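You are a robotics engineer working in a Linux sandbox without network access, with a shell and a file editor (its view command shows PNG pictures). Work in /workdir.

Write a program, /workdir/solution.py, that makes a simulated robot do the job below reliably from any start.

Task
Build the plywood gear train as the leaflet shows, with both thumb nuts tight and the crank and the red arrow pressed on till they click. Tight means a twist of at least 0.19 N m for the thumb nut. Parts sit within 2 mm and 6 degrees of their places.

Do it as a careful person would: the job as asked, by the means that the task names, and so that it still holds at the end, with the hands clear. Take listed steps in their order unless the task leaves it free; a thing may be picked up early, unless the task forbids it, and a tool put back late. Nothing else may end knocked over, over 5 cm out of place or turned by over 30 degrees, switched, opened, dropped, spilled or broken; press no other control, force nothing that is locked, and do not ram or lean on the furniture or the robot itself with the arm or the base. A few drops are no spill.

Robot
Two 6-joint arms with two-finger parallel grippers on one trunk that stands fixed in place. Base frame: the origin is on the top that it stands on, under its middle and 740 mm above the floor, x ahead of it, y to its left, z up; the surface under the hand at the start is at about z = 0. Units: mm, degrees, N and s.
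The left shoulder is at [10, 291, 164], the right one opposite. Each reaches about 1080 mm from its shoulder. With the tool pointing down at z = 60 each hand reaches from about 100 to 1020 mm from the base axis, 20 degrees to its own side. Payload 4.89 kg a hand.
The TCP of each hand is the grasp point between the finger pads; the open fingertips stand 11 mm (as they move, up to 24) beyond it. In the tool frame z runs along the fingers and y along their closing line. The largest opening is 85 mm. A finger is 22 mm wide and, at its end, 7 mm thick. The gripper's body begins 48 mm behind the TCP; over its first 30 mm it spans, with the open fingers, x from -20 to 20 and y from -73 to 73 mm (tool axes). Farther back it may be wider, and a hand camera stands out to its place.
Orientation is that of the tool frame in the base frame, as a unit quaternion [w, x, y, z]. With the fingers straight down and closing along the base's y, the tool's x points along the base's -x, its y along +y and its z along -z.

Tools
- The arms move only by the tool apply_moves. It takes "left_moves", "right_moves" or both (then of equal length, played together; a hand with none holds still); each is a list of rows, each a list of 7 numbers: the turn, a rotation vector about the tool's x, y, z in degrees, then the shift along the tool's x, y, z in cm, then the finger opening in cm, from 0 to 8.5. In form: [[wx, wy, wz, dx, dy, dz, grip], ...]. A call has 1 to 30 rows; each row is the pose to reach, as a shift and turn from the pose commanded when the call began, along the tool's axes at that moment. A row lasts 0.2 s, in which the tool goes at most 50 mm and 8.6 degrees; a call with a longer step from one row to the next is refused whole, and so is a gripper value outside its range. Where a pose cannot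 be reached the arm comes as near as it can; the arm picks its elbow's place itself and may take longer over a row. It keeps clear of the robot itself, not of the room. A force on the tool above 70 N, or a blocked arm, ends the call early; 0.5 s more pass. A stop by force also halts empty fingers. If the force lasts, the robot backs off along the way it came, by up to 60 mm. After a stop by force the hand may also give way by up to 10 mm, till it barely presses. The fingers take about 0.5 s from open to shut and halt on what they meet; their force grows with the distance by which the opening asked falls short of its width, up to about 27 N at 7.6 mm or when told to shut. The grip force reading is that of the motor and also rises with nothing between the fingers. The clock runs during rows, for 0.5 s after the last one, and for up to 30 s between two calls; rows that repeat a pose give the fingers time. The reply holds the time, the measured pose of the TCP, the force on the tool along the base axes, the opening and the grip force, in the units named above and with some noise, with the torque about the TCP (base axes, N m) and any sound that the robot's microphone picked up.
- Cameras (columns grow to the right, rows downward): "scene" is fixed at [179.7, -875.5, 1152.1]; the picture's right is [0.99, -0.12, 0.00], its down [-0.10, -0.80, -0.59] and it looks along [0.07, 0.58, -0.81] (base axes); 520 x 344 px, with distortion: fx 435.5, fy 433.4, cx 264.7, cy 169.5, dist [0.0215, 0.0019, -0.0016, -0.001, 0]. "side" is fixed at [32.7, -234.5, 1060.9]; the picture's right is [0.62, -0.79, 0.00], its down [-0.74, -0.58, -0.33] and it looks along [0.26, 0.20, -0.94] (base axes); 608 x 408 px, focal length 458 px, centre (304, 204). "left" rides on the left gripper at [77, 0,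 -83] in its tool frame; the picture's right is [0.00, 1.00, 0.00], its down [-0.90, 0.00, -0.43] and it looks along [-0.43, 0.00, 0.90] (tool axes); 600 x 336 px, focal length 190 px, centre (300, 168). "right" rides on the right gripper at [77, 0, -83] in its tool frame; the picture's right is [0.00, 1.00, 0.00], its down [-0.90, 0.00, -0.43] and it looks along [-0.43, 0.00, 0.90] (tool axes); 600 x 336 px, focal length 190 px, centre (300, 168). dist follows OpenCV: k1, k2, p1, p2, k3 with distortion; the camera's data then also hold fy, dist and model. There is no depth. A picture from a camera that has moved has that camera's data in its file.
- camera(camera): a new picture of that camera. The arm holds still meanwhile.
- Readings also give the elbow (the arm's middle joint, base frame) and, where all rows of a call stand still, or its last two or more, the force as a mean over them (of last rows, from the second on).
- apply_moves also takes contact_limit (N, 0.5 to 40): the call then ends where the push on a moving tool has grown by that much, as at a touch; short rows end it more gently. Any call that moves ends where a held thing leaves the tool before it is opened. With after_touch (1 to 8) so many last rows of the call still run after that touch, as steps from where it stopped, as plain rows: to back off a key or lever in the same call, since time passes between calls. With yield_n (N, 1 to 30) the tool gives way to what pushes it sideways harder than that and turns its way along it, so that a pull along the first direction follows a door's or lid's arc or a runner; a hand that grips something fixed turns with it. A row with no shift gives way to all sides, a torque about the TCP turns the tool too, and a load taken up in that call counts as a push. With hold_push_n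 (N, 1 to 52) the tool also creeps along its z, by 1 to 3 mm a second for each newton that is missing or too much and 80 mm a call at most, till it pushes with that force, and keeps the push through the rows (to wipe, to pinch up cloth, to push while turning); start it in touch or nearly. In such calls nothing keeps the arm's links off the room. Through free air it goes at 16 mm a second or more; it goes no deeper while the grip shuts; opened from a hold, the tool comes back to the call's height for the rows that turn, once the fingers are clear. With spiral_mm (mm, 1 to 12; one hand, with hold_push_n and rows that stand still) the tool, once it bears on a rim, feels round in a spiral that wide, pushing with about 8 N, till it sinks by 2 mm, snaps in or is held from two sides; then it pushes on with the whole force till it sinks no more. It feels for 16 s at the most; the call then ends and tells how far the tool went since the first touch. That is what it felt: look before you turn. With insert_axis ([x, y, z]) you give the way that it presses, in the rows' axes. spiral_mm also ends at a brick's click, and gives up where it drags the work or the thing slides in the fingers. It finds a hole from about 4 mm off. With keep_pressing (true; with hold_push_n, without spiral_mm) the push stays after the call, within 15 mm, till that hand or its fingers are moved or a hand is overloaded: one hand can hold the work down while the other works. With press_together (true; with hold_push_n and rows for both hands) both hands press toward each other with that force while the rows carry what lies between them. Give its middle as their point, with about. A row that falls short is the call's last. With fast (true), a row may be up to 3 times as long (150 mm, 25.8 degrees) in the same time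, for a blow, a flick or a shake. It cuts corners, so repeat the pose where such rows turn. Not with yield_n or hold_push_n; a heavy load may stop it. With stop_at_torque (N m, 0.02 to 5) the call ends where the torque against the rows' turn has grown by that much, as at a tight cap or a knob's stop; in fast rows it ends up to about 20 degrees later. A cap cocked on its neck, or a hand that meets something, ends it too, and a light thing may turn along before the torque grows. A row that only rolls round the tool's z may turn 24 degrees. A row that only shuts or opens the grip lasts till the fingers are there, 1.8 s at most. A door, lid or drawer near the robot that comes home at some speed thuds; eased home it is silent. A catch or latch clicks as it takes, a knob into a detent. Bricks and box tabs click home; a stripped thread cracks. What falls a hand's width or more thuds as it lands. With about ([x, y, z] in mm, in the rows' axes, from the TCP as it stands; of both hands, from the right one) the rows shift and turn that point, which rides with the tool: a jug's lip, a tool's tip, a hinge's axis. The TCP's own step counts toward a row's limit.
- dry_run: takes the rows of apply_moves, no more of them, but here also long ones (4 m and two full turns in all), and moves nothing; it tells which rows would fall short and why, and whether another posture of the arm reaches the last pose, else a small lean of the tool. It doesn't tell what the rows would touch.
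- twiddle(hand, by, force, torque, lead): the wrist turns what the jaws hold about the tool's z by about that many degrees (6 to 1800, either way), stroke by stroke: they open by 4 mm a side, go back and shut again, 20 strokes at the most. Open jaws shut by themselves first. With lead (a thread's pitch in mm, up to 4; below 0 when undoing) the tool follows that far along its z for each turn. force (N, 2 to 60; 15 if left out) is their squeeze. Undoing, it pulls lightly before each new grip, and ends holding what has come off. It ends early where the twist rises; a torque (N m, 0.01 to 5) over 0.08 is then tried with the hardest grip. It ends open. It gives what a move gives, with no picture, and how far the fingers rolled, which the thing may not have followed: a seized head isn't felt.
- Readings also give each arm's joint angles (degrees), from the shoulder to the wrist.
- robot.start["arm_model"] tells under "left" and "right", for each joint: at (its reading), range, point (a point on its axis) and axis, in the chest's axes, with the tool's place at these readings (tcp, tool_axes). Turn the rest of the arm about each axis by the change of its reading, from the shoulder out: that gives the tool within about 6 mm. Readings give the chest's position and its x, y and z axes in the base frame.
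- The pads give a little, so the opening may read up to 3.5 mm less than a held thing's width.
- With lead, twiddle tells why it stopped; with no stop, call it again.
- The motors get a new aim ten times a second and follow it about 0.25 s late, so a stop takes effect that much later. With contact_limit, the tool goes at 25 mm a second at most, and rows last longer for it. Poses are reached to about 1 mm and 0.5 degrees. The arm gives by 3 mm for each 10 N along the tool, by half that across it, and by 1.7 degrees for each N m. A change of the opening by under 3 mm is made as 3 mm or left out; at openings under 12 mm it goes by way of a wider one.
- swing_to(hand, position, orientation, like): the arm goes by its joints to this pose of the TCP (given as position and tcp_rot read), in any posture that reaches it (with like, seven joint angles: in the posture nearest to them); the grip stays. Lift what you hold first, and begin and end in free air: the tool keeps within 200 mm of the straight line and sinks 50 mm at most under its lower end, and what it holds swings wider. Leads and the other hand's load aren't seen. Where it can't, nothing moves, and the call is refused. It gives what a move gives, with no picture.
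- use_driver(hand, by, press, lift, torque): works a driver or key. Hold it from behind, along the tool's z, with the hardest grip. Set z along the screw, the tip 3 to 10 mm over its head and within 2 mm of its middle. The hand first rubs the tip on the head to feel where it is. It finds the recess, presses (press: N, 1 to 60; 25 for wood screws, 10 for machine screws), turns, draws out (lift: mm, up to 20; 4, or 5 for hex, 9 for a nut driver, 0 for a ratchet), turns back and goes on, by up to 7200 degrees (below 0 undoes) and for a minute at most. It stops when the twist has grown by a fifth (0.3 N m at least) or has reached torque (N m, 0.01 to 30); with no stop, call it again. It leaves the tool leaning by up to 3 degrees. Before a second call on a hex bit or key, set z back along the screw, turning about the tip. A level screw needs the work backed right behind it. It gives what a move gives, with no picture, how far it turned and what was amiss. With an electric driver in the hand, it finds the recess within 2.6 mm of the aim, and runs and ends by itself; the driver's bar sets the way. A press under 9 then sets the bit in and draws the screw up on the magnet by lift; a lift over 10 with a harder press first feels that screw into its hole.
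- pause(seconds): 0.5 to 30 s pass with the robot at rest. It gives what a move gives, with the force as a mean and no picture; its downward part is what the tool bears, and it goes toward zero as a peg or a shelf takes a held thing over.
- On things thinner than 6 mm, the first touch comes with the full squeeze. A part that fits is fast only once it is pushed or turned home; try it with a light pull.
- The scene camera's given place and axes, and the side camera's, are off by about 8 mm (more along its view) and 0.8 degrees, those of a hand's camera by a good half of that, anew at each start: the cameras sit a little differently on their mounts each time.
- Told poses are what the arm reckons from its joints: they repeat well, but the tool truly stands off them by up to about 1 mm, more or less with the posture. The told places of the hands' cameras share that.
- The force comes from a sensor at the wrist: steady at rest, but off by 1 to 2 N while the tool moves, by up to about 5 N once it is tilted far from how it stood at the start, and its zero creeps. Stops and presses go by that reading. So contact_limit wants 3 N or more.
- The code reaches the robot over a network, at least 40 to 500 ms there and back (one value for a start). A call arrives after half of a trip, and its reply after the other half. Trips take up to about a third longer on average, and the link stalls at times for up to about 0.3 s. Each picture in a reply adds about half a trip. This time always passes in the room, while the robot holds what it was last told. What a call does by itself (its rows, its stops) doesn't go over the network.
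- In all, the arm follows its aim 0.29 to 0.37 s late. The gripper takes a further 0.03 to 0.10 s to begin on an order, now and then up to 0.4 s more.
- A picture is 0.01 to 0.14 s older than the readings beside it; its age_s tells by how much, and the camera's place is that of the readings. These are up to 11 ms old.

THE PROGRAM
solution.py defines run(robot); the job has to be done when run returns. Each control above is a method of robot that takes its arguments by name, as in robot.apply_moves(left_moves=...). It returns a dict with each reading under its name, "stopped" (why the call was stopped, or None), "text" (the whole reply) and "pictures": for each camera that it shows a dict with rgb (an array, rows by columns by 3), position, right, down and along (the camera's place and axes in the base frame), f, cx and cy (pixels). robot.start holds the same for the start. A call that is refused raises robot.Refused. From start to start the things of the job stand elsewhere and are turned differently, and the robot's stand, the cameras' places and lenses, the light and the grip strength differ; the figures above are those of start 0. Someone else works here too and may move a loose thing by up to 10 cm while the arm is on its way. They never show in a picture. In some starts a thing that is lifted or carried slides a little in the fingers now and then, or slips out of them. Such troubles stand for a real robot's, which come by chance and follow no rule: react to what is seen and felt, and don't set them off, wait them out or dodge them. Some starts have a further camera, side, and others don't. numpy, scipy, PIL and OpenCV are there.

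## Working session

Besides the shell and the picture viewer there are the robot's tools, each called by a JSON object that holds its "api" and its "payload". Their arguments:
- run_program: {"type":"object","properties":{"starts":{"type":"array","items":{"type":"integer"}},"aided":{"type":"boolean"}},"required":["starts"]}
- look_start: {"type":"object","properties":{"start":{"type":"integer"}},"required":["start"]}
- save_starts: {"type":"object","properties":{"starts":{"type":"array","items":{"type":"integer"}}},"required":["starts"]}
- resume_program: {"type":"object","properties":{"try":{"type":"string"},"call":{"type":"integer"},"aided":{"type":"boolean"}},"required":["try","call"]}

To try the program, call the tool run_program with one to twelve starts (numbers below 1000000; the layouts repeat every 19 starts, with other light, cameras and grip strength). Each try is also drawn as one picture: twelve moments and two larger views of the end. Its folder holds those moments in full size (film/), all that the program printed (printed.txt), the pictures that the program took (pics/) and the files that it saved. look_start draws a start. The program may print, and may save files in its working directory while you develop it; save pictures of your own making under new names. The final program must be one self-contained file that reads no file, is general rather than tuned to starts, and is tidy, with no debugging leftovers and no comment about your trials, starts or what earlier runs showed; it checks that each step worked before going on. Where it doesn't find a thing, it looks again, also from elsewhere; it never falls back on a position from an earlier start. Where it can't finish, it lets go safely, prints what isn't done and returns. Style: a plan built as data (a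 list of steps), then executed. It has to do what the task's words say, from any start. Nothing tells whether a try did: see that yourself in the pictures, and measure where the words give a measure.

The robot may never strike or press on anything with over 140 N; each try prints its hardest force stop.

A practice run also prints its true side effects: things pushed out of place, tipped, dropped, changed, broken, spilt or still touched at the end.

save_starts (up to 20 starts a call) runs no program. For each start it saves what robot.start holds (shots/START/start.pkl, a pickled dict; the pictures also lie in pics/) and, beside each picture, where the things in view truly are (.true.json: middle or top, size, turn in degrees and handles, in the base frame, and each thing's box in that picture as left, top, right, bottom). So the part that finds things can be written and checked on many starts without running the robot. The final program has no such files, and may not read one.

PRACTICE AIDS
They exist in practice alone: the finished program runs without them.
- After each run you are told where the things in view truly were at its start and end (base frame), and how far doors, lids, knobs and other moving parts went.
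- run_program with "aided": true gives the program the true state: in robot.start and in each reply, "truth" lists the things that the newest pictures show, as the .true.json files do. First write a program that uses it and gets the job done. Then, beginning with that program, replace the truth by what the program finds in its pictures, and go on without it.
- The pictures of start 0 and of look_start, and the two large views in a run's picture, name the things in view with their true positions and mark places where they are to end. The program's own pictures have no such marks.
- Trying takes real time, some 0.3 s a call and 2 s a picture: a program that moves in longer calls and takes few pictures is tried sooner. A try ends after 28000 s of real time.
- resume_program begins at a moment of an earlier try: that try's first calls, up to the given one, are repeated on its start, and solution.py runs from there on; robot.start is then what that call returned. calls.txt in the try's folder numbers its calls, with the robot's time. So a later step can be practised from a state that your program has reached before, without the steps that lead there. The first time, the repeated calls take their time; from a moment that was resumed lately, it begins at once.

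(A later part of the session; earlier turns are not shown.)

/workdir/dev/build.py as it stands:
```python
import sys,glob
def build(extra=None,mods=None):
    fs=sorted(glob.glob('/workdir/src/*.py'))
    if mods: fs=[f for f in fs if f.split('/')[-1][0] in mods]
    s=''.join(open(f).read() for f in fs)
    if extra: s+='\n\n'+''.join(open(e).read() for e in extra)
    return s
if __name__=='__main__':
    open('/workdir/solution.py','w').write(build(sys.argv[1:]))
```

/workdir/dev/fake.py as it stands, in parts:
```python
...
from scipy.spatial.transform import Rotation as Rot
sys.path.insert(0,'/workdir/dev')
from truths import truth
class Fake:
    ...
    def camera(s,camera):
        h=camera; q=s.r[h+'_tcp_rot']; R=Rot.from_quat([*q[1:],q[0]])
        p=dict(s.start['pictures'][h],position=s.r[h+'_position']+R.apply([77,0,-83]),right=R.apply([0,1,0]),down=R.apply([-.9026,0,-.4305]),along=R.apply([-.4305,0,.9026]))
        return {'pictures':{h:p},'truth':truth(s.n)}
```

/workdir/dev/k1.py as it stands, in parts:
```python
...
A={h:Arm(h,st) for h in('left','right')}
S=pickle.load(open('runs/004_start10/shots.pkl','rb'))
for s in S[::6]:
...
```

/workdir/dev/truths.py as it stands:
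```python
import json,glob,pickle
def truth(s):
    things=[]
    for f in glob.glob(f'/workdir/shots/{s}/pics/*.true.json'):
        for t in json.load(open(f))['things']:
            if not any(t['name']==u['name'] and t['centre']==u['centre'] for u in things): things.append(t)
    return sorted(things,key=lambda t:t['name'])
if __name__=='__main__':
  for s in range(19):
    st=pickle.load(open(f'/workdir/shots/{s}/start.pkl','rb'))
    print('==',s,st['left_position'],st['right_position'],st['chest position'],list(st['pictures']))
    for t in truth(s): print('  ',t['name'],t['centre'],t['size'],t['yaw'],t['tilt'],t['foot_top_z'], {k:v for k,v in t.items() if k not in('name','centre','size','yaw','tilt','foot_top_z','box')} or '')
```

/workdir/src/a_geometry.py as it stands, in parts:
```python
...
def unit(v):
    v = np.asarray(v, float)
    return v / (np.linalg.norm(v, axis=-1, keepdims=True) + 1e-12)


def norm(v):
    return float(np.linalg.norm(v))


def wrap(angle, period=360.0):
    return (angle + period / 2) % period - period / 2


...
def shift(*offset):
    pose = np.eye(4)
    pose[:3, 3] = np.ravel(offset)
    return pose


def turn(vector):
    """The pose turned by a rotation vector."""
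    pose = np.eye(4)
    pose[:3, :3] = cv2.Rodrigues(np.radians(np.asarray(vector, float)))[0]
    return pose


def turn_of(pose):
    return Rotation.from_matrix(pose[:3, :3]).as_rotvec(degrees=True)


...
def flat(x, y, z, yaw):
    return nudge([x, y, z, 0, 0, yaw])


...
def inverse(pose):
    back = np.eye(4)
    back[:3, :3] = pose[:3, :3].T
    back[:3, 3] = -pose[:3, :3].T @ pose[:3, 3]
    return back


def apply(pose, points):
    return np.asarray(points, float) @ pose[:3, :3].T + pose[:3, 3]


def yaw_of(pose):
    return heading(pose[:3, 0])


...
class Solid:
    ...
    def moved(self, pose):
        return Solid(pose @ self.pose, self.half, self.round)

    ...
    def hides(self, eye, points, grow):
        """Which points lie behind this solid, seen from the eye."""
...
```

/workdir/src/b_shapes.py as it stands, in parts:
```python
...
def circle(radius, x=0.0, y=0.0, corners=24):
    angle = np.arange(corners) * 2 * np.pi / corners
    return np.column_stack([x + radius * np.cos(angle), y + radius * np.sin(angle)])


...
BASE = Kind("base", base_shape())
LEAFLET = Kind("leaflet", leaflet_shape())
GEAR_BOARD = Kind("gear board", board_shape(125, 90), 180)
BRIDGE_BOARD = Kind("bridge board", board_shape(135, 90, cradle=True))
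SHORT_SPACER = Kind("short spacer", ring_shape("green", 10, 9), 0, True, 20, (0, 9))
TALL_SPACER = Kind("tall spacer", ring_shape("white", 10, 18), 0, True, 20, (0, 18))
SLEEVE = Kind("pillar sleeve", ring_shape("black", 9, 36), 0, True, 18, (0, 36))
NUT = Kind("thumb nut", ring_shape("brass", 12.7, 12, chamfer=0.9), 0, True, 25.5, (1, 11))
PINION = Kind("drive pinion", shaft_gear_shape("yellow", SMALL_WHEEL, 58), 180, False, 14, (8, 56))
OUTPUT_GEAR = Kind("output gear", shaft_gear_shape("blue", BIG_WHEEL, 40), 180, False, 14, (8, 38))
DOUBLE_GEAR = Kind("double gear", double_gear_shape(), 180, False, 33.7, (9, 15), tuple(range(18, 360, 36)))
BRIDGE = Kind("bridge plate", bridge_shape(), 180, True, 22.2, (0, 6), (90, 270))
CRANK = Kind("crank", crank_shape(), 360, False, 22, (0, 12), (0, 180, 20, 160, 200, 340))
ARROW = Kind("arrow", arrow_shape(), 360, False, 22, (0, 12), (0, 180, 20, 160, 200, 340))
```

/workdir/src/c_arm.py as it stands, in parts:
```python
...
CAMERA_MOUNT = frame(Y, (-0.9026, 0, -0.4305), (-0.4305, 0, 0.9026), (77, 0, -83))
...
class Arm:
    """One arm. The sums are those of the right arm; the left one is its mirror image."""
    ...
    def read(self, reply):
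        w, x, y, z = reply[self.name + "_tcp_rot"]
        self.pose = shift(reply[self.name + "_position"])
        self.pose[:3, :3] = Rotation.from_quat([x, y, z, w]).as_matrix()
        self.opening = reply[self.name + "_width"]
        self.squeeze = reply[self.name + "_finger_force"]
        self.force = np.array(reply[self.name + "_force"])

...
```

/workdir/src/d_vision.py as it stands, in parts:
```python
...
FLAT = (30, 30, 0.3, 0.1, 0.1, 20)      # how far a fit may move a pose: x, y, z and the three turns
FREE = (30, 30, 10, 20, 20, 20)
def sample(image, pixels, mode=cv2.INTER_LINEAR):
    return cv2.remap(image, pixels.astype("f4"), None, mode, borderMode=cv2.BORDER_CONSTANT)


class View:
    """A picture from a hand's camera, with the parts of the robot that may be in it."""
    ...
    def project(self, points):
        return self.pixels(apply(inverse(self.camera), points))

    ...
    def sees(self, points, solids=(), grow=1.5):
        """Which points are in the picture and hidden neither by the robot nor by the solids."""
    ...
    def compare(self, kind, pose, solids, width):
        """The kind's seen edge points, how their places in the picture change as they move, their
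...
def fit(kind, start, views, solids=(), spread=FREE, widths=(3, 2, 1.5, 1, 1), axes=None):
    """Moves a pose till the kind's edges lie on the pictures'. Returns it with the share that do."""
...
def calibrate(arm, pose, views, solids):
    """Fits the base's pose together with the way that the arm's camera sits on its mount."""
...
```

View /workdir/v/a.png

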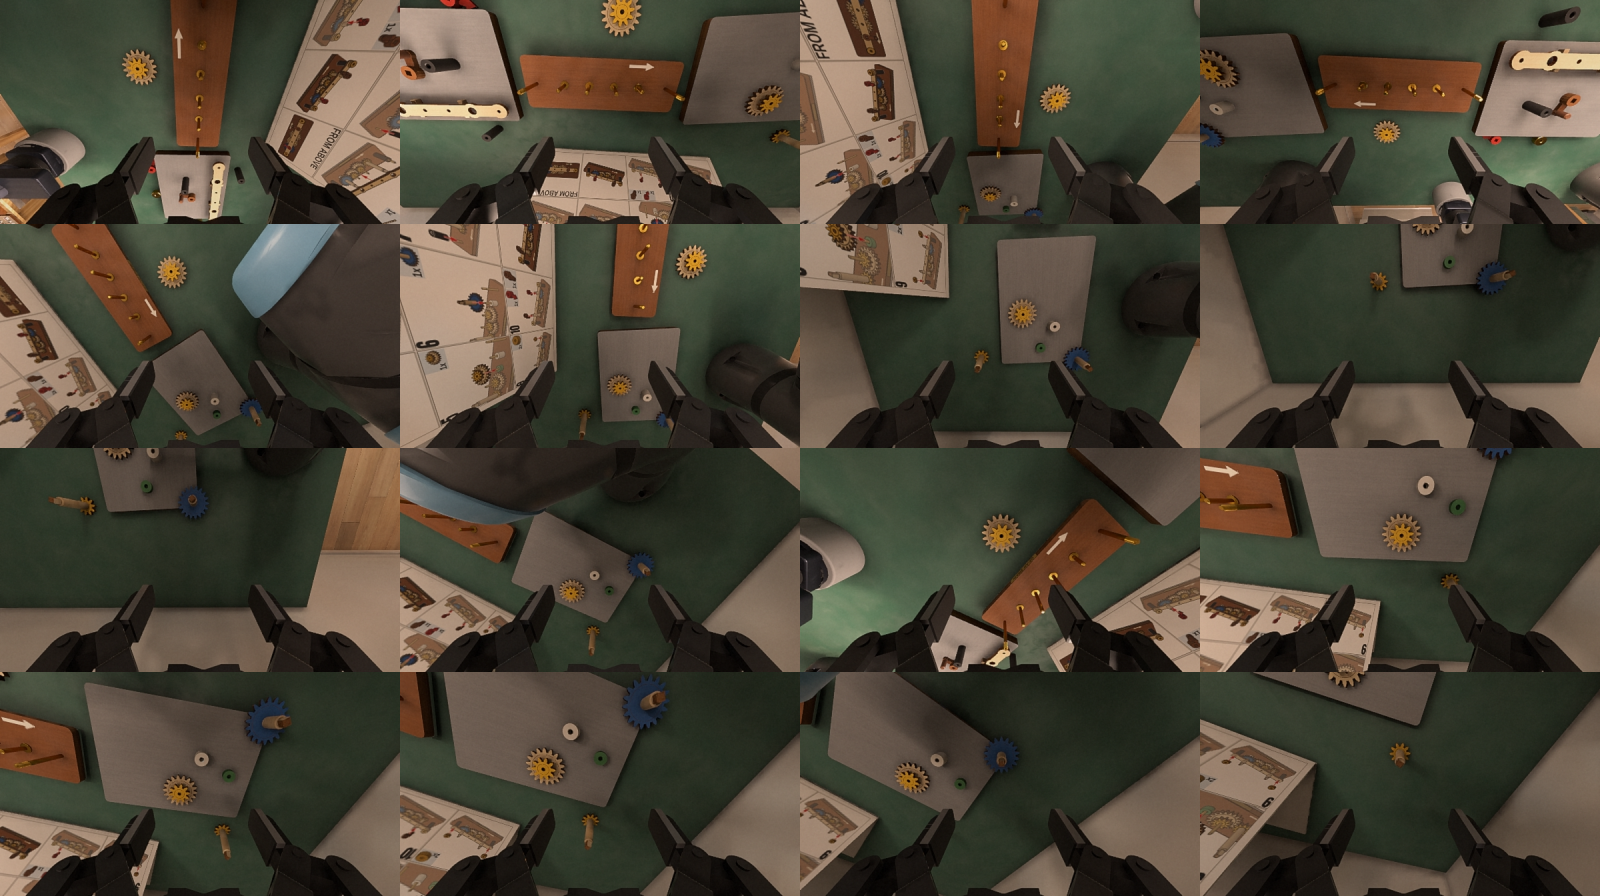

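{"api": "run_program", "payload": {"starts": [19,20,22,24,25,26,28,30,31,34], "aided": true}}

```text
start 19: the program ran to its end; ended at 152 s after 112 calls; force stops 0; side effects: none; picture: runs/008_start19/film.png
truly, at the start (base frame, mm): gear train base middle [287.0, -39.0, 37.0], turned 170.0 degrees; drive pinion middle [475.0, 195.0, 34.0], turned 13.0 degrees; double gear middle [359.0, 255.0, 24.0], turned -25.0 degrees; double gear middle [391.0, 140.0, 24.0], turned 80.0 degrees; output gear middle [177.0, 340.0, 25.0], turned -135.0 degrees; short spacer middle [320.0, 415.0, 5.0], turned 49.0 degrees; tall spacer middle [295.0, 263.0, 25.0], turned -92.0 degrees; pillar sleeve middle [192.0, -252.0, 18.0], turned -161.0 degrees; pillar sleeve middle [319.0, -353.0, 34.0], turned 39.0 degrees; bridge plate middle [409.0, -360.0, 28.0], turned -83.0 degrees; thumb nut middle [204.0, -346.0, 6.0], turned -174.0 degrees; thumb nut middle [240.0, -482.0, 6.0], turned 131.0 degrees; crank middle [325.0, -403.0, 27.0], turned 46.0 degrees; arrow middle [248.0, -205.0, 6.0], turned 107.0 degrees; gear train leaflet middle [576.0, -71.0, 133.0], turned -88.0 degrees; bridge parts board middle [347.0, -367.0, 13.0], turned -83.0 degrees
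truly, at the end (base frame, mm): gear train base middle [287.0, -39.0, 37.0], turned 170.0 degrees; drive pinion middle [475.0, 195.0, 34.0], turned 13.0 degrees; double gear middle [359.0, 255.0, 24.0], turned -25.0 degrees; double gear middle [391.0, 140.0, 24.0], turned 80.0 degrees; output gear middle [177.0, 340.0, 25.0], turned -135.0 degrees; short spacer middle [320.0, 415.0, 5.0], turned 49.0 degrees; tall spacer middle [295.0, 263.0, 25.0], turned -92.0 degrees; pillar sleeve middle [192.0, -252.0, 18.0], turned -161.0 degrees; pillar sleeve middle [319.0, -353.0, 34.0], turned 39.0 degrees; bridge plate middle [409.0, -360.0, 28.0], turned -83.0 degrees; thumb nut middle [204.0, -346.0, 6.0], turned -174.0 degrees; thumb nut middle [240.0, -482.0, 6.0], turned 131.0 degrees; crank middle [325.0, -403.0, 27.0], turned 46.0 degrees; arrow middle [248.0, -205.0, 6.0], turned 107.0 degrees; bridge parts board middle [347.0, -367.0, 13.0], turned -83.0 degrees; gear parts board middle [340.0, 239.0, 8.0], turned -92.0 degrees

start 20: the program crashed; ended at 101 s after 62 calls; force stops 0; side effects: none; picture: runs/008_start20/film.png
truly, at the start (base frame, mm): gear train base middle [308.0, 37.0, 37.0], turned -87.0 degrees; drive pinion middle [472.0, 361.0, 34.0], turned 169.0 degrees; double gear middle [362.0, 341.0, 24.0], turned -78.0 degrees; double gear middle [208.0, 252.0, 17.0], turned 71.0 degrees; output gear middle [422.0, 196.0, 34.0], turned 43.0 degrees; short spacer middle [229.0, 519.0, 5.0], turned -45.0 degrees; tall spacer middle [273.0, 355.0, 25.0], turned -91.0 degrees; pillar sleeve middle [205.0, 125.0, 18.0], turned -34.0 degrees; pillar sleeve middle [313.0, -234.0, 34.0], turned -85.0 degrees; bridge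 plate middle [382.0, -255.0, 28.0], turned -90.0 degrees; thumb nut middle [221.0, -47.0, 6.0], turned -7.0 degrees; thumb nut middle [441.0, -108.0, 6.0], turned 115.0 degrees; crank middle [290.0, -291.0, 27.0], turned -60.0 degrees; arrow middle [274.0, -430.0, 6.0], turned 12.0 degrees; gear train leaflet middle [604.0, 49.0, 133.0], turned -90.0 degrees; gear parts board middle [318.0, 332.0, 8.0], turned -91.0 degrees
truly, at the end (base frame, mm): gear train base middle [308.0, 37.0, 37.0], turned -87.0 degrees; drive pinion middle [472.0, 361.0, 34.0], turned 169.0 degrees; double gear middle [362.0, 341.0, 24.0], turned -78.0 degrees; output gear middle [422.0, 196.0, 34.0], turned 43.0 degrees; short spacer middle [229.0, 519.0, 5.0], turned -45.0 degrees; tall spacer middle [273.0, 355.0, 25.0], turned -91.0 degrees; pillar sleeve middle [313.0, -234.0, 34.0], turned -85.0 degrees; bridge plate middle [382.0, -255.0, 28.0], turned -90.0 degrees; thumb nut middle [221.0, -47.0, 6.0], turned -7.0 degrees; thumb nut middle [441.0, -108.0, 6.0], turned 115.0 degrees; crank middle [290.0, -291.0, 27.0], turned -60.0 degrees; arrow middle [274.0, -430.0, 6.0], turned 12.0 degrees; gear parts board middle [318.0, 332.0, 8.0], turned -91.0 degrees; bridge parts board middle [320.0, -255.0, 13.0], turned -90.0 degrees
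Traceback (most recent call last):
  File "solution.py", line 949, in run
    rig.travel(rig.other(arm),homes[rig.other(arm).name])
    ~~~~~~~~~~^^^^^^^^^^^^^^^^^^^^^^^^^^^^^^^^^^^^^^^^^^^
  File "solution.py", line 896, in travel
    raise Trouble(f"there is no clear way for the {arm.name} hand")
<run_path>.Trouble: there is no clear way for the left hand

start 22: the program ran to its end; ended at 147 s after 112 calls; force stops 0; side effects: none; picture: runs/008_start22/film.png
truly, at the start (base frame, mm): gear train base middle [312.0, 42.0, 37.0], turned -91.0 degrees; drive pinion middle [297.0, 432.0, 50.0], turned -77.0 degrees; double gear middle [365.0, 359.0, 24.0], turned -76.0 degrees; double gear middle [167.0, 161.0, 8.0], turned -113.0 degrees; output gear middle [216.0, 302.0, 36.0], turned 1.0 degrees; short spacer middle [303.0, 506.0, 5.0], turned 34.0 degrees; tall spacer middle [275.0, 369.0, 25.0], turned -89.0 degrees; pillar sleeve middle [441.0, -333.0, 18.0], turned 20.0 degrees; pillar sleeve middle [336.0, -243.0, 34.0], turned -123.0 degrees; bridge plate middle [382.0, -255.0, 28.0], turned -90.0 degrees; thumb nut middle [197.0, -157.0, 6.0], turned -62.0 degrees; thumb nut middle [187.0, -312.0, 6.0], turned 51.0 degrees; crank middle [284.0, -241.0, 27.0], turned 147.0 degrees; arrow middle [207.0, -64.0, 6.0], turned -120.0 degrees; gear train leaflet middle [594.0, 25.0, 133.0], turned -89.0 degrees; gear parts board middle [321.0, 348.0, 8.0], turned -89.0 degrees
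truly, at the end (base frame, mm): gear train base middle [312.0, 42.0, 37.0], turned -91.0 degrees; drive pinion middle [297.0, 432.0, 50.0], turned -77.0 degrees; double gear middle [365.0, 359.0, 24.0], turned -76.0 degrees; double gear middle [167.0, 161.0, 8.0], turned -113.0 degrees; output gear middle [216.0, 302.0, 36.0], turned 1.0 degrees; short spacer middle [303.0, 506.0, 5.0], turned 34.0 degrees; tall spacer middle [275.0, 369.0, 25.0], turned -89.0 degrees; pillar sleeve middle [441.0, -333.0, 18.0], turned 20.0 degrees; pillar sleeve middle [336.0, -243.0, 34.0], turned -123.0 degrees; bridge plate middle [382.0, -255.0, 28.0], turned -90.0 degrees; thumb nut middle [197.0, -157.0, 6.0], turned -62.0 degrees; thumb nut middle [187.0, -312.0, 6.0], turned 51.0 degrees; crank middle [284.0, -241.0, 27.0], turned 147.0 degrees; arrow middle [207.0, -64.0, 6.0], turned -120.0 degrees; bridge parts board middle [320.0, -255.0, 13.0], turned -90.0 degrees; gear parts board middle [321.0, 348.0, 8.0], turned -89.0 degrees

start 24: the program ran to its end; ended at 149 s after 112 calls; force stops 0; side effects: none; picture: runs/008_start24/film.png
truly, at the start (base frame, mm): gear train base middle [274.0, 168.0, 37.0], turned 178.0 degrees; drive pinion middle [412.0, 645.0, 11.0], turned 2.0 degrees; double gear middle [370.0, 404.0, 24.0], turned 135.0 degrees; double gear middle [197.0, 46.0, 8.0], turned -176.0 degrees; output gear middle [219.0, 280.0, 25.0], turned 0.0 degrees; short spacer middle [481.0, 464.0, 5.0], turned -89.0 degrees; tall spacer middle [282.0, 415.0, 25.0], turned 93.0 degrees; pillar sleeve middle [195.0, -55.0, 18.0], turned 145.0 degrees; pillar sleeve middle [315.0, -141.0, 34.0], turned -168.0 degrees; bridge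 plate middle [390.0, -181.0, 28.0], turned -92.0 degrees; thumb nut middle [291.0, 17.0, 6.0], turned -115.0 degrees; thumb nut middle [395.0, 32.0, 6.0], turned 175.0 degrees; crank middle [297.0, -214.0, 27.0], turned -62.0 degrees; arrow middle [250.0, -122.0, 22.0], turned 27.0 degrees; gear train leaflet middle [598.0, 115.0, 133.0], turned -90.0 degrees; gear parts board middle [326.0, 453.0, 8.0], turned -89.0 degrees
truly, at the end (base frame, mm): gear train base middle [274.0, 168.0, 37.0], turned 178.0 degrees; drive pinion middle [412.0, 645.0, 11.0], turned 2.0 degrees; double gear middle [370.0, 404.0, 24.0], turned 135.0 degrees; double gear middle [197.0, 46.0, 8.0], turned -176.0 degrees; output gear middle [219.0, 280.0, 25.0], turned 0.0 degrees; short spacer middle [481.0, 464.0, 5.0], turned -89.0 degrees; tall spacer middle [282.0, 415.0, 25.0], turned 93.0 degrees; pillar sleeve middle [195.0, -55.0, 18.0], turned 145.0 degrees; pillar sleeve middle [315.0, -141.0, 34.0], turned -168.0 degrees; bridge plate middle [390.0, -181.0, 28.0], turned -92.0 degrees; thumb nut middle [291.0, 17.0, 6.0], turned -115.0 degrees; thumb nut middle [395.0, 32.0, 6.0], turned 175.0 degrees; crank middle [297.0, -214.0, 27.0], turned -62.0 degrees; arrow middle [250.0, -122.0, 22.0], turned 27.0 degrees; gear parts board middle [326.0, 453.0, 8.0], turned -89.0 degrees; bridge parts board middle [328.0, -179.0, 13.0], turned -92.0 degrees

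start 25: the program ran to its end; ended at 152 s after 112 calls; force stops 0; side effects: none; picture: runs/008_start25/film.png
truly, at the start (base frame, mm): gear train base middle [275.0, -51.0, 37.0], turned -81.0 degrees; drive pinion middle [361.0, 422.0, 11.0], turned 1.0 degrees; double gear middle [360.0, 249.0, 24.0], turned -79.0 degrees; double gear middle [465.0, 253.0, 8.0], turned 20.0 degrees; output gear middle [427.0, 150.0, 34.0], turned -84.0 degrees; short spacer middle [243.0, 356.0, 21.0], turned -72.0 degrees; tall spacer middle [296.0, 290.0, 25.0], turned -154.0 degrees; pillar sleeve middle [167.0, 62.0, 18.0], turned 119.0 degrees; pillar sleeve middle [297.0, -331.0, 34.0], turned -88.0 degrees; bridge plate middle [359.0, -380.0, 28.0], turned -88.0 degrees; thumb nut middle [250.0, -536.0, 6.0], turned -86.0 degrees; thumb nut middle [166.0, -253.0, 6.0], turned 64.0 degrees; crank middle [294.0, -389.0, 27.0], turned -88.0 degrees; arrow middle [163.0, -157.0, 6.0], turned -155.0 degrees; gear train leaflet middle [618.0, -100.0, 133.0], turned -90.0 degrees; gear parts board middle [316.0, 241.0, 8.0], turned -92.0 degrees
truly, at the end (base frame, mm): gear train base middle [275.0, -51.0, 37.0], turned -81.0 degrees; drive pinion middle [361.0, 422.0, 11.0], turned 1.0 degrees; double gear middle [360.0, 249.0, 24.0], turned -79.0 degrees; double gear middle [465.0, 253.0, 8.0], turned 20.0 degrees; output gear middle [427.0, 150.0, 34.0], turned -84.0 degrees; short spacer middle [243.0, 356.0, 21.0], turned -72.0 degrees; tall spacer middle [296.0, 290.0, 25.0], turned -154.0 degrees; pillar sleeve middle [167.0, 62.0, 18.0], turned 119.0 degrees; pillar sleeve middle [297.0, -331.0, 34.0], turned -88.0 degrees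; bridge plate middle [359.0, -380.0, 28.0], turned -88.0 degrees; thumb nut middle [250.0, -536.0, 6.0], turned -86.0 degrees; thumb nut middle [166.0, -253.0, 6.0], turned 64.0 degrees; crank middle [294.0, -389.0, 27.0], turned -88.0 degrees; arrow middle [163.0, -157.0, 6.0], turned -155.0 degrees; gear parts board middle [316.0, 241.0, 8.0], turned -92.0 degrees; bridge parts board middle [297.0, -383.0, 13.0], turned -88.0 degrees

start 26: the program crashed; ended at 64 s after 39 calls; force stops 0; side effects: none; picture: runs/008_start26/film.png
truly, at the start (base frame, mm): gear train base middle [292.0, 3.0, 37.0], turned -84.0 degrees; drive pinion middle [187.0, 475.0, 34.0], turned -76.0 degrees; double gear middle [305.0, 341.0, 24.0], turned 14.0 degrees; double gear middle [172.0, -63.0, 8.0], turned 125.0 degrees; output gear middle [160.0, 363.0, 35.0], turned 28.0 degrees; short spacer middle [129.0, 297.0, 5.0], turned -76.0 degrees; tall spacer middle [243.0, 339.0, 25.0], turned 49.0 degrees; pillar sleeve middle [149.0, -298.0, 18.0], turned -29.0 degrees; pillar sleeve middle [288.0, -276.0, 34.0], turned 45.0 degrees; bridge plate middle [332.0, -305.0, 28.0], turned -90.0 degrees; thumb nut middle [391.0, -186.0, 6.0], turned 52.0 degrees; thumb nut middle [239.0, -430.0, 22.0], turned -173.0 degrees; crank middle [234.0, -320.0, 27.0], turned 179.0 degrees; arrow middle [149.0, -348.0, 6.0], turned -161.0 degrees; gear train leaflet middle [561.0, -44.0, 133.0], turned -90.0 degrees; bridge parts board middle [270.0, -305.0, 13.0], turned -90.0 degrees
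truly, at the end (base frame, mm): gear train base middle [292.0, 3.0, 37.0], turned -84.0 degrees; drive pinion middle [187.0, 475.0, 34.0], turned -76.0 degrees; double gear middle [305.0, 341.0, 24.0], turned 14.0 degrees; double gear middle [172.0, -63.0, 8.0], turned 125.0 degrees; output gear middle [160.0, 363.0, 35.0], turned 28.0 degrees; short spacer middle [129.0, 297.0, 5.0], turned -76.0 degrees; tall spacer middle [243.0, 339.0, 25.0], turned 49.0 degrees; pillar sleeve middle [149.0, -298.0, 18.0], turned -29.0 degrees; pillar sleeve middle [288.0, -276.0, 34.0], turned 45.0 degrees; bridge plate middle [332.0, -305.0, 28.0], turned -90.0 degrees; thumb nut middle [391.0, -186.0, 6.0], turned 52.0 degrees; thumb nut middle [239.0, -430.0, 22.0], turned -173.0 degrees; crank middle [234.0, -320.0, 27.0], turned 179.0 degrees; arrow middle [149.0, -348.0, 6.0], turned -161.0 degrees; gear parts board middle [270.0, 290.0, 8.0], turned -90.0 degrees; bridge parts board middle [270.0, -305.0, 13.0], turned -90.0 degrees
Traceback (most recent call last):
  File "solution.py", line 958, in run
    rig.follow(arm,way); shot(arm,'low')
    ~~~~~~~~~~^^^^^^^^^
  File "solution.py", line 829, in follow
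    raise Trouble(f"the {arm.name} hand did not arrive ({reply['stopped'] or 'out of reach'})")
<run_path>.Trouble: the left hand did not arrive (out of reach)

start 28: the program ran to its end; ended at 172 s after 112 calls; force stops 0; side effects: none; picture: runs/008_start28/film.png
truly, at the start (base frame, mm): gear train base middle [314.0, 50.0, 37.0], turned 76.0 degrees; drive pinion middle [277.0, 507.0, 34.0], turned -142.0 degrees; double gear middle [364.0, 350.0, 24.0], turned -77.0 degrees; double gear middle [174.0, 185.0, 8.0], turned -52.0 degrees; output gear middle [197.0, 415.0, 33.0], turned -161.0 degrees; short spacer middle [394.0, 280.0, 21.0], turned 55.0 degrees; tall spacer middle [300.0, 371.0, 25.0], turned 155.0 degrees; pillar sleeve middle [442.0, -191.0, 18.0], turned -38.0 degrees; pillar sleeve middle [322.0, -203.0, 34.0], turned -90.0 degrees; bridge plate middle [382.0, -255.0, 28.0], turned -90.0 degrees; thumb nut middle [261.0, -424.0, 6.0], turned 79.0 degrees; thumb nut middle [198.0, -206.0, 6.0], turned 91.0 degrees; crank middle [290.0, -291.0, 27.0], turned -60.0 degrees; arrow middle [172.0, -90.0, 6.0], turned 88.0 degrees; gear train leaflet middle [608.0, 17.0, 133.0], turned -90.0 degrees; bridge parts board middle [320.0, -255.0, 13.0], turned -90.0 degrees
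truly, at the end (base frame, mm): gear train base middle [314.0, 50.0, 37.0], turned 76.0 degrees; drive pinion middle [277.0, 507.0, 34.0], turned -142.0 degrees; double gear middle [364.0, 350.0, 24.0], turned -77.0 degrees; double gear middle [174.0, 185.0, 8.0], turned -52.0 degrees; output gear middle [197.0, 415.0, 33.0], turned -161.0 degrees; short spacer middle [394.0, 280.0, 21.0], turned 55.0 degrees; tall spacer middle [300.0, 371.0, 25.0], turned 155.0 degrees; pillar sleeve middle [442.0, -191.0, 18.0], turned -38.0 degrees; pillar sleeve middle [322.0, -203.0, 34.0], turned -90.0 degrees; bridge plate middle [382.0, -255.0, 28.0], turned -90.0 degrees; thumb nut middle [261.0, -424.0, 6.0], turned 79.0 degrees; thumb nut middle [198.0, -206.0, 6.0], turned 91.0 degrees; crank middle [290.0, -291.0, 27.0], turned -60.0 degrees; arrow middle [172.0, -90.0, 6.0], turned 88.0 degrees; bridge parts board middle [320.0, -255.0, 13.0], turned -90.0 degrees; gear parts board middle [320.0, 340.0, 8.0], turned -90.0 degrees

start 30: the program ran to its end; ended at 148 s after 112 calls; force stops 0; side effects: none; picture: runs/008_start30/film.png
truly, at the start (base frame, mm): gear train base middle [268.0, 55.0, 37.0], turned -168.0 degrees; drive pinion middle [413.0, 375.0, 34.0], turned 12.0 degrees; double gear middle [319.0, 384.0, 24.0], turned -79.0 degrees; double gear middle [315.0, 521.0, 17.0], turned -118.0 degrees; output gear middle [388.0, 303.0, 33.0], turned 87.0 degrees; short spacer middle [326.0, 192.0, 5.0], turned -10.0 degrees; tall spacer middle [229.0, 400.0, 25.0], turned -92.0 degrees; pillar sleeve middle [364.0, -77.0, 18.0], turned -53.0 degrees; pillar sleeve middle [295.0, -269.0, 34.0], turned -170.0 degrees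; bridge plate middle [332.0, -255.0, 28.0], turned -90.0 degrees; thumb nut middle [396.0, -307.0, 6.0], turned 40.0 degrees; thumb nut middle [410.0, -208.0, 6.0], turned 75.0 degrees; crank middle [246.0, -231.0, 27.0], turned -160.0 degrees; arrow middle [153.0, -221.0, 6.0], turned -151.0 degrees; gear train leaflet middle [523.0, 86.0, 133.0], turned -90.0 degrees; gear parts board middle [274.0, 376.0, 8.0], turned -92.0 degrees
truly, at the end (base frame, mm): gear train base middle [268.0, 55.0, 37.0], turned -168.0 degrees; drive pinion middle [413.0, 375.0, 34.0], turned 12.0 degrees; double gear middle [319.0, 384.0, 24.0], turned -79.0 degrees; double gear middle [315.0, 521.0, 17.0], turned -118.0 degrees; output gear middle [388.0, 303.0, 33.0], turned 87.0 degrees; short spacer middle [326.0, 192.0, 5.0], turned -10.0 degrees; tall spacer middle [229.0, 400.0, 25.0], turned -92.0 degrees; pillar sleeve middle [364.0, -77.0, 18.0], turned -53.0 degrees; pillar sleeve middle [295.0, -269.0, 34.0], turned -170.0 degrees; bridge plate middle [332.0, -255.0, 28.0], turned -90.0 degrees; thumb nut middle [396.0, -307.0, 6.0], turned 40.0 degrees; thumb nut middle [410.0, -208.0, 6.0], turned 75.0 degrees; crank middle [246.0, -231.0, 27.0], turned -160.0 degrees; arrow middle [153.0, -221.0, 6.0], turned -151.0 degrees; gear train leaflet middle [523.0, 86.0, 133.0], turned -90.0 degrees; bridge parts board middle [270.0, -255.0, 13.0], turned -90.0 degrees

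start 31: the program ran to its end; ended at 150 s after 112 calls; force stops 0; side effects: none; picture: runs/008_start31/film.png
truly, at the start (base frame, mm): gear train base middle [321.0, -31.0, 37.0], turned -154.0 degrees; drive pinion middle [382.0, 398.0, 34.0], turned -96.0 degrees; double gear middle [354.0, 194.0, 24.0], turned -6.0 degrees; double gear middle [232.0, 387.0, 17.0], turned -113.0 degrees; output gear middle [258.0, 170.0, 41.0], turned -78.0 degrees; short spacer middle [404.0, 270.0, 5.0], turned 23.0 degrees; tall spacer middle [298.0, 275.0, 25.0], turned 8.0 degrees; pillar sleeve middle [431.0, -357.0, 18.0], turned 148.0 degrees; pillar sleeve middle [334.0, -377.0, 34.0], turned 76.0 degrees; bridge plate middle [374.0, -380.0, 28.0], turned -92.0 degrees; thumb nut middle [211.0, -426.0, 12.0], turned 62.0 degrees; thumb nut middle [220.0, -185.0, 6.0], turned -50.0 degrees; crank middle [277.0, -365.0, 27.0], turned 18.0 degrees; arrow middle [440.0, -204.0, 6.0], turned 118.0 degrees; gear train leaflet middle [602.0, -36.0, 133.0], turned -85.0 degrees; bridge parts board middle [312.0, -378.0, 13.0], turned -92.0 degrees
truly, at the end (base frame, mm): gear train base middle [321.0, -31.0, 37.0], turned -154.0 degrees; drive pinion middle [382.0, 398.0, 34.0], turned -96.0 degrees; double gear middle [354.0, 194.0, 24.0], turned -6.0 degrees; double gear middle [232.0, 387.0, 17.0], turned -113.0 degrees; output gear middle [258.0, 170.0, 41.0], turned -78.0 degrees; short spacer middle [404.0, 270.0, 5.0], turned 23.0 degrees; tall spacer middle [298.0, 275.0, 25.0], turned 8.0 degrees; pillar sleeve middle [431.0, -357.0, 18.0], turned 148.0 degrees; pillar sleeve middle [334.0, -377.0, 34.0], turned 76.0 degrees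; bridge plate middle [374.0, -380.0, 28.0], turned -92.0 degrees; thumb nut middle [211.0, -426.0, 12.0], turned 62.0 degrees; thumb nut middle [220.0, -185.0, 6.0], turned -50.0 degrees; crank middle [277.0, -365.0, 27.0], turned 18.0 degrees; arrow middle [440.0, -204.0, 6.0], turned 118.0 degrees; bridge parts board middle [312.0, -378.0, 13.0], turned -92.0 degrees; gear parts board middle [302.0, 247.0, 8.0], turned -85.0 degrees

start 34: the program ran to its end; ended at 161 s after 112 calls; force stops 0; side effects: none; picture: runs/008_start34/film.png
truly, at the start (base frame, mm): gear train base middle [311.0, 139.0, 37.0], turned -97.0 degrees; drive pinion middle [154.0, 544.0, 11.0], turned -88.0 degrees; double gear middle [364.0, 450.0, 24.0], turned -77.0 degrees; double gear middle [180.0, 290.0, 8.0], turned 85.0 degrees; output gear middle [305.0, 349.0, 41.0], turned 33.0 degrees; short spacer middle [357.0, 583.0, 5.0], turned -24.0 degrees; tall spacer middle [297.0, 467.0, 25.0], turned -124.0 degrees; pillar sleeve middle [452.0, -228.0, 18.0], turned -74.0 degrees; pillar sleeve middle [318.0, -108.0, 34.0], turned -92.0 degrees; bridge plate middle [377.0, -161.0, 28.0], turned -92.0 degrees; thumb nut middle [318.0, -67.0, 22.0], turned 167.0 degrees; thumb nut middle [215.0, -165.0, 11.0], turned 112.0 degrees; crank middle [318.0, -204.0, 27.0], turned -58.0 degrees; arrow middle [432.0, -99.0, 6.0], turned 46.0 degrees; gear train leaflet middle [603.0, 127.0, 133.0], turned -94.0 degrees; bridge parts board middle [315.0, -160.0, 13.0], turned -92.0 degrees
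truly, at the end (base frame, mm): gear train base middle [311.0, 139.0, 37.0], turned -97.0 degrees; drive pinion middle [154.0, 544.0, 11.0], turned -88.0 degrees; double gear middle [364.0, 450.0, 24.0], turned -77.0 degrees; double gear middle [180.0, 290.0, 8.0], turned 85.0 degrees; output gear middle [305.0, 349.0, 41.0], turned 33.0 degrees; short spacer middle [357.0, 583.0, 5.0], turned -24.0 degrees; tall spacer middle [297.0, 467.0, 25.0], turned -124.0 degrees; pillar sleeve middle [452.0, -228.0, 18.0], turned -74.0 degrees; pillar sleeve middle [318.0, -108.0, 34.0], turned -92.0 degrees; bridge plate middle [377.0, -161.0, 28.0], turned -92.0 degrees; thumb nut middle [318.0, -67.0, 22.0], turned 167.0 degrees; thumb nut middle [215.0, -165.0, 11.0], turned 112.0 degrees; crank middle [318.0, -204.0, 27.0], turned -58.0 degrees; arrow middle [432.0, -99.0, 6.0], turned 46.0 degrees; bridge parts board middle [315.0, -160.0, 13.0], turned -92.0 degrees; gear parts board middle [320.0, 440.0, 8.0], turned -90.0 degrees
```

```bash
cd /workdir; tail -3 runs/008_start26/log.txt; tail -3 runs/008_start26/calls.txt | cut -c1-600; tail -2 runs/008_start20/log.txt; ls runs/008_start26; cat > dev/data.py <<'E'
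import pickle,glob,sys,os,time
sys.path.insert(0,'/workdir/dev')
from build import build
exec(build())
from truths import truth
KINDS={k.name:k for k in(BASE,SHORT_SPACER,TALL_SPACER,SLEEVE,NUT,PINION,OUTPUT_GEAR,DOUBLE_GEAR,BRIDGE,CRANK,ARROW)}
KINDS.update({'gear train base':BASE,'gear parts board':GEAR_BOARD,'bridge parts board':BRIDGE_BOARD,'gear train leaflet':LEAFLET})
RUNS={int(r.split('start')[1]):r for r in sorted(glob.glob('/workdir/runs/00[78]_start*')) if os.path.exists(r+'/shots.pkl') and os.path.getsize(r+'/shots.pkl')>3e6}
def load(s):
    st=pickle.load(open(f'/workdir/shots/{s%19}/start.pkl','rb')); A={n:Arm(n,st) for n in('left','right')}
    V=[]
    for p in pickle.load(open(RUNS[s]+'/shots.pkl','rb')):
        a=A[p['cam']]; o=A['left' if p['cam']=='right' else 'right']; a.pose=p['tool']; o.pose=p['other']; v=View(p,a,o); v.tag=p['tag']; V.append(v)
    T=truth(s%19)
    for t in pickle.load(open(RUNS[s]+'/parts.pkl','rb')).values():
        if not any(t['name']==u['name'] and norm(np.array(t['centre'])-u['centre'])<4 for u in T): T.append(t)
    return A,V,T
def true_pose(t):
    k=KINDS[t['name']]
    if k is LEAFLET: return flat(*t['centre'][:2],0,t['yaw'])@shift(0,-96.5,0)
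    if k in(GEAR_BOARD,BRIDGE_BOARD,BASE): return flat(*t['centre'][:2],0,t['yaw'])
    if t['tilt'] not in(0,180): return None
    p=flat(*t['centre'][:2],t['foot_top_z'][0]+k.height/2,t['yaw'])@turn([t['tilt'],0,0])@shift(-k.middle)
    return p
def overlay(v,items,k=3,pad=14,crop=True):
    im=cv2.resize(v.rgb[...,::-1].copy(),None,fx=k,fy=k,interpolation=cv2.INTER_CUBIC); U=[]
    for kind,pose in items:
        pts,_,off,tr=v.compare(kind,pose,[],1)
        if not len(pts): continue
        uv=v.project(pts); U.append(uv)
        for p,w in zip(uv,tr): cv2.circle(im,tuple(np.round((p+.5)*k-.5).astype(int).tolist()),1 if k>1 else 0,(255,0,255) if w>.2 else (255,255,0),-1)
    if crop and U:
        U=np.vstack(U); a=np.maximum(U.min(0)-pad,0)*k; b=(U.max(0)+pad)*k; im=im[int(a[1]):int(b[1]),int(a[0]):int(b[0])]
    return im
def sheet(ims,n,w,h,labels=None):
    out=[]
    for i,im in enumerate(ims):
        k=min(w/im.shape[1],h/im.shape[0]); im=cv2.resize(im,None,fx=k,fy=k,interpolation=cv2.INTER_AREA if k<1 else cv2.INTER_CUBIC)[:h,:w]
        t=np.zeros((h,w,3),'u1'); t[:im.shape[0],:im.shape[1]]=im if im.ndim==3 else im[...,None]
        if labels: cv2.putText(t,str(labels[i]),(2,12),0,.42,(0,255,255),1)
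        out.append(t)
    while len(out)%n: out.append(out[0]*0)
    return np.vstack([np.hstack(out[i:i+n]) for i in range(0,len(out),n)])
def calibrated(s):
    A,V,T=load(s); b=true_pose([t for t in T if 'base' in t['name']][0]); out={}
    for n,a in A.items():
        vs=[v for v in V if v.arm is a and v.tag in('base',)]
        if vs: out[n]=calibrate(a,b,vs,[])
    return A,V,T,out
E
cat > dev/c1.py <<'E'
exec(open('/workdir/dev/data.py').read())
for s in RUNS:
    t0=time.time(); A,V,T,out=calibrated(s); b=true_pose([t for t in T if 'base' in t['name']][0])
    for n,(p,q) in out.items():
        m=inverse(CAMERA_MOUNT)@A[n].mount
        per=[(fit(BASE,p,[v],spread=(30,30,1,.1,.1,20))[0][:3,3]-p[:3,3]) for v in V if v.arm is A[n] and v.tag=='base']
        print(s,n,'sup %.2f'%q,'base',np.round(p[:2,3]-b[:2,3],1),round(wrap(yaw_of(p)-yaw_of(b)),2),'mount',m[:3,3].round(1),turn_of(m).round(2),'per view max',np.abs(per).max(0).round(2))
E
python dev/c1.py
```

```text
low left [400. 327. 195.] cam-tcp [0.15 0.52 0.48] [0.03 0.08 0.01]
low left [400. 497. 193.] cam-tcp [0.11 0.35 0.7 ] [-0.02  0.01  0.04]
low left [246. 477. 194.] cam-tcp [0.08 0.5  0.55] [ 0.13  0.08 -0.04]
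37 62.2 s pause
38 62.5 s camera
39 64.4 s apply_moves
drive pinion left [500. 357. 145.] cam-tcp [-0.12 -0.42  0.37] [ 0.01 -0.05 -0.01]
short spacer left [252. 531. 115.] cam-tcp [-0.01 -0.3   0.14] [-0.02  0.07  0.02]
calls.txt
film
film.png
log.txt
parts.pkl
pics
printed.txt
shots.pkl
solution.py
23 left sup 0.55 base [-0.5  0.5] -0.42 mount [-1.4 -0.5  5. ] [ 0.02 -0.   -0.  ] per view max [0.06 0.2  0.1 ]
23 right sup 0.44 base [-0.5  0. ] -0.1 mount [-3.6  2.8  1.6] [-0.12 -0.48 -0.14] per view max [0.11 0.21 0.29]
19 left sup 0.57 base [-0.7  0.2] 0.08 mount [3.3 3.5 0.8] [-0.42  0.08 -0.04] per view max [0.15 0.11 0.14]
19 right sup 0.57 base [0.  0.2] -0.44 mount [ 3.6 -3.1 -0.6] [ 0.28 -0.02 -0.02] per view max [0.22 0.12 0.23]
20 left sup 0.51 base [ 0.  -0.7] 0.05 mount [ 0.3 -0.5  3.2] [-0.53  0.34  0.12] per view max [0.14 0.18 0.19]
22 left sup 0.61 base [0.2 0.3] -0.6 mount [-0.5  3.2 -1.4] [ 0.01 -0.12 -0.04] per view max [0.12 0.16 0.16]
22 right sup 0.56 base [ 0.8 -0.4] -0.72 mount [-4.5  0.5  3.7] [0.28 0.15 0.18] per view max [0.03 0.11 0.18]
24 left sup 0.55 base [-0.6  0.7] 0.17 mount [-0.3  2.8 -6.3] [-0.07  0.2   0.1 ] per view max [0.08 0.05 0.19]
24 right sup 0.52 base [0.6 0.3] 0.35 mount [ 0.1 -5.4  5. ] [ 0.07 -0.29 -0.14] per view max [0.14 0.03 0.1 ]
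25 left sup 0.54 base [-0.4 -0.7] 0.3 mount [3.6 0.4 3.3] [-0.4  -0.02 -0.06] per view max [0.04 0.17 0.22]
25 right sup 0.59 base [0.4 0.7] -0.24 mount [-0.3  0.2  0.2] [ 0.19  0.21 -0.  ] per view max [0.12 0.1  0.11]
26 left sup 0.58 base [ 0.3 -0.7] -0.62 mount [-6.  -4.  -2.4] [-0.02  0.03  0.11] per view max [0.09 0.12 0.25]
28 left sup 0.52 base [ 0.1 -0.3] 0.63 mount [0.9 0.4 2.3] [-0.73 -0.21 -0.18] per view max [0.11 0.2  0.3 ]
28 right sup 0.62 base [ 0.3 -0.1] 0.55 mount [4.4 3.6 0.5] [ 0.09 -0.25 -0.16] per view max [0.06 0.1  0.1 ]
30 left sup 0.54 base [ 0.5 -0.3] 0.01 mount [ 4.4  3.  -7.6] [-0.14  0.   -0.02] per view max [0.13 0.15 0.11]
30 right sup 0.57 base [ 0.8 -0.4] -0.35 mount [2.9 0.8 7.6] [ 0.12 -0.01 -0.03] per view max [0.11 0.08 0.12]
31 left sup 0.64 base [-0.6  0.3] 0.39 mount [ 5.4 -2.5  8.3] [ 0.07 -0.01 -0.08] per view max [0.11 0.04 0.07]
31 right sup 0.60 base [-0.4  0.3] 0.08 mount [ 6.6  4.1 -8.4] [ 0.38 -0.14 -0.14] per view max [0.12 0.06 0.11]
34 left sup 0.66 base [-0.   0.8] 0.37 mount [ 1.3 -3.7 -0.7] [-0.02 -0.1  -0.06] per view max [0.04 0.07 0.14]
34 right sup 0.58 base [0.5 1. ] -0.14 mount [ 2.8  4.3 -6. ] [ 0.28 -0.1  -0.1 ] per view max [0.1  0.2  0.13]
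```

```bash
cd /workdir; cat > dev/c3.py <<'E'
exec(open('/workdir/dev/data.py').read())
out=[]; poses={}
for s in RUNS:
    A,V,T,cal=calibrated(s)
    b=true_pose([t for t in T if 'base' in t['name']][0])
    for n in cal: calibrate(A[n],b,[v for v in V if v.arm is A[n] and v.tag in('base','low')],[])
    V=[v for v in V if v.arm.name in cal]
    things=[(KINDS[t['name']],true_pose(t),t) for t in T]
    allsol=lambda but:[so.moved(p) for k,p,t in things if p is not None and t is not but and k not in(GEAR_BOARD,BRIDGE_BOARD) for so in k.shape.solids]
    line=[]
    for k,p,t in things:
        if p is None: continue
        vs=[v for v in V if v.sees(apply(p,k.middle)[None])[0] and norm(v.camera[:3,3]-apply(p,k.middle))<420] if k is not LEAFLET else V
        if not vs: continue
        q,sup=fit(k,p,vs,allsol(t),FLAT if k is not LEAFLET else FREE,widths=(3,2,1.5,1,1) if k is not LEAFLET else (8,6,4,3,2,1,1))
        d=inverse(p)@q; line.append('%s %.2f(%.1f)'%(k.name[:7],sup,norm(d[:3,3])))
        if k is LEAFLET: line.append(str(d[:3,3].round(0))+str(turn_of(d).round(1)))
        poses[s,t['name'],tuple(t['centre'])]=q
        for v in vs:
            eye=v.camera[:3,3]
            for col,sp in k.shape.spots.items():
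                P=apply(q,sp[:,:3]); N=sp[:,3:6]@q[:3,:3].T; f=(unit(eye-P)*N).sum(1)
                ok=(f>.35)&v.sees(P,allsol(t))
                for so in k.shape.solids: ok&=~so.moved(q).hides(eye,P,-.7)
                if ok.sum()>2: out.append((s,v.arm.name,k.name,col,sample(v.smooth,v.project(P[ok])[None])[0],N[ok,2],v.tag))
    rng=np.random.default_rng(0)
    y0=[t for t in T if 'leaflet' in t['name']][0]['centre'][1]
    for v in V:
        P=np.c_[rng.uniform(130,480,300),y0+rng.uniform(-550,550,300),np.zeros(300)]
        ok=v.sees(P,[so.moved(p) for k,p,t in things if p is not None for so in k.shape.solids],8)
        if ok.sum()>5: out.append((s,v.arm.name,'mat','mat',sample(v.smooth,v.project(P[ok])[None])[0],np.ones(ok.sum()),v.tag))
    print(s,' '.join(line))
pickle.dump(out,open('/workdir/dev/colours.pkl','wb')); pickle.dump(poses,open('/workdir/dev/poses.pkl','wb'))
E
time python dev/c3.py; python -c "import matplotlib; print(matplotlib.__version__)"
```

```text
23 arrow 0.35(0.2) bridge  0.60(0.9) crank 0.41(1.1) double  0.50(0.7) double  0.57(0.2) drive p 0.48(0.8) gear bo 0.65(0.8) base 0.48(0.6) leaflet 0.54(5.0) [-1. -1.  5.][-3.8  0.2 -0.4] output  0.41(0.4) pillar  0.37(0.8) pillar  0.47(0.7) short s 0.46(1.0) tall sp 0.50(0.6) thumb n 0.53(0.2) thumb n 0.47(0.5) bridge  0.62(0.3)
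19 arrow 0.47(0.5) bridge  0.65(0.4) bridge  0.69(0.5) crank 0.51(0.6) double  0.52(0.5) double  0.54(0.4) drive p 0.45(0.5) base 0.54(0.5) leaflet 0.70(5.1) [ 0. -0.  5.][-2.8 -0.1 -0. ] output  0.41(0.4) pillar  0.48(0.8) pillar  0.57(1.1) short s 0.49(0.6) tall sp 0.50(0.6) thumb n 0.46(0.6) thumb n 0.51(1.5) gear bo 0.68(0.5)
20 bridge  0.66(1.2) crank 0.50(1.7) double  0.50(1.0) drive p 0.38(1.0) gear bo 0.55(0.6) base 0.50(0.7) leaflet 0.68(3.8) [-0. -0.  4.][-2.3 -0.1 -0.6] pillar  0.45(0.3) pillar  0.47(0.7) short s 0.38(0.4) tall sp 0.50(0.8) thumb n 0.53(0.2) thumb n 0.30(0.4) bridge  0.73(1.1)
22 arrow 0.51(1.3) bridge  0.70(0.6) bridge  0.72(0.6) crank 0.51(1.0) double  0.58(0.8) double  0.60(0.5) drive p 0.46(0.3) base 0.53(0.5) leaflet 0.70(4.6) [-0. -0.  5.][-2.7  0.  -0.1] pillar  0.55(0.5) pillar  0.61(0.8) tall sp 0.55(0.8) thumb n 0.49(0.4) thumb n 0.55(0.3) short s 0.57(0.5) gear bo 0.67(0.7)
24 arrow 0.45(1.2) bridge  0.67(1.1) crank 0.44(1.2) double  0.44(1.6) double  0.50(1.2) gear bo 0.63(1.0) base 0.47(0.7) leaflet 0.60(5.0) [-1. -1.  5.][-3.5  0.1 -0.1] output  0.35(0.8) pillar  0.46(1.3) pillar  0.53(1.5) short s 0.43(1.9) tall sp 0.44(1.5) thumb n 0.46(0.8) thumb n 0.42(1.0) bridge  0.61(0.8)
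25 arrow 0.45(1.0) bridge  0.61(1.1) crank 0.49(1.3) double  0.44(1.1) double  0.46(1.0) gear bo 0.54(0.9) base 0.44(0.2) leaflet 0.54(5.0) [0. 0. 5.][-2.6 -0.1 -0. ] pillar  0.40(0.1) pillar  0.55(1.2) short s 0.36(0.8) tall sp 0.44(0.7) thumb n 0.48(0.6) thumb n 0.39(0.8) bridge  0.60(1.1)
26 bridge  0.64(0.1) crank 0.50(0.9) double  0.48(1.0) double  0.61(0.5) drive p 0.36(0.5) gear bo 0.58(0.7) base 0.57(0.7) leaflet 0.68(4.7) [-1.  0.  5.][-3.  -0.2  0. ] pillar  0.56(0.3) short s 0.28(1.3) tall sp 0.46(0.7) thumb n 0.43(0.8) bridge  0.81(0.5)
28 arrow 0.58(0.5) bridge  0.76(0.5) crank 0.55(0.6) double  0.49(0.4) double  0.50(0.4) drive p 0.37(0.4) gear bo 0.66(0.2) base 0.55(0.3) leaflet 0.64(4.7) [ 0. -0.  5.][-2.6 -0.2  0.3] pillar  0.56(0.7) pillar  0.66(0.7) short s 0.45(0.3) tall sp 0.46(0.4) thumb n 0.60(0.4) thumb n 0.43(1.6) bridge  0.75(0.5)
30 arrow 0.42(1.1) bridge  0.61(0.3) bridge  0.63(0.4) crank 0.41(0.9) double  0.53(0.8) drive p 0.41(0.7) base 0.51(0.7) leaflet 0.69(4.6) [ 0. -0.  5.][-2.8 -0.1  0.1] pillar  0.42(0.7) pillar  0.47(0.5) short s 0.48(0.5) tall sp 0.49(0.6) thumb n 0.53(0.8) thumb n 0.43(0.5) gear bo 0.58(0.6)
31 arrow 0.49(0.4) bridge  0.73(0.7) crank 0.49(0.3) double  0.39(0.2) drive p 0.41(0.5) gear bo 0.52(1.0) base 0.56(0.5) leaflet 0.54(5.0) [-0.  0.  5.][-1.7 -0.1 -0.3] output  0.35(0.6) pillar  0.57(0.5) pillar  0.63(0.7) short s 0.33(0.6) tall sp 0.42(0.3) thumb n 0.46(0.3) bridge  0.70(1.0)
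34 arrow 0.47(1.3) bridge  0.62(1.0) bridge  0.62(1.2) crank 0.47(2.0) double  0.65(0.5) double  0.70(0.4) base 0.57(0.9) leaflet 0.72(5.2) [-1.  0.  5.][-2.9  0.  -0. ] output  0.49(0.4) pillar  0.49(1.5) pillar  0.57(1.5) short s 0.58(0.4) tall sp 0.59(0.5) thumb n 0.48(0.8) gear bo 0.80(0.5)
real	0m31.931s
user	0m31.008s
sys	0m0.514s
Traceback (most recent call last):
  File "<string>", line 1, in <module>
    import matplotlib; print(matplotlib.__version__)
    ^^^^^^^^^^^^^^^^^
ModuleNotFoundError: No module named 'matplotlib'
```

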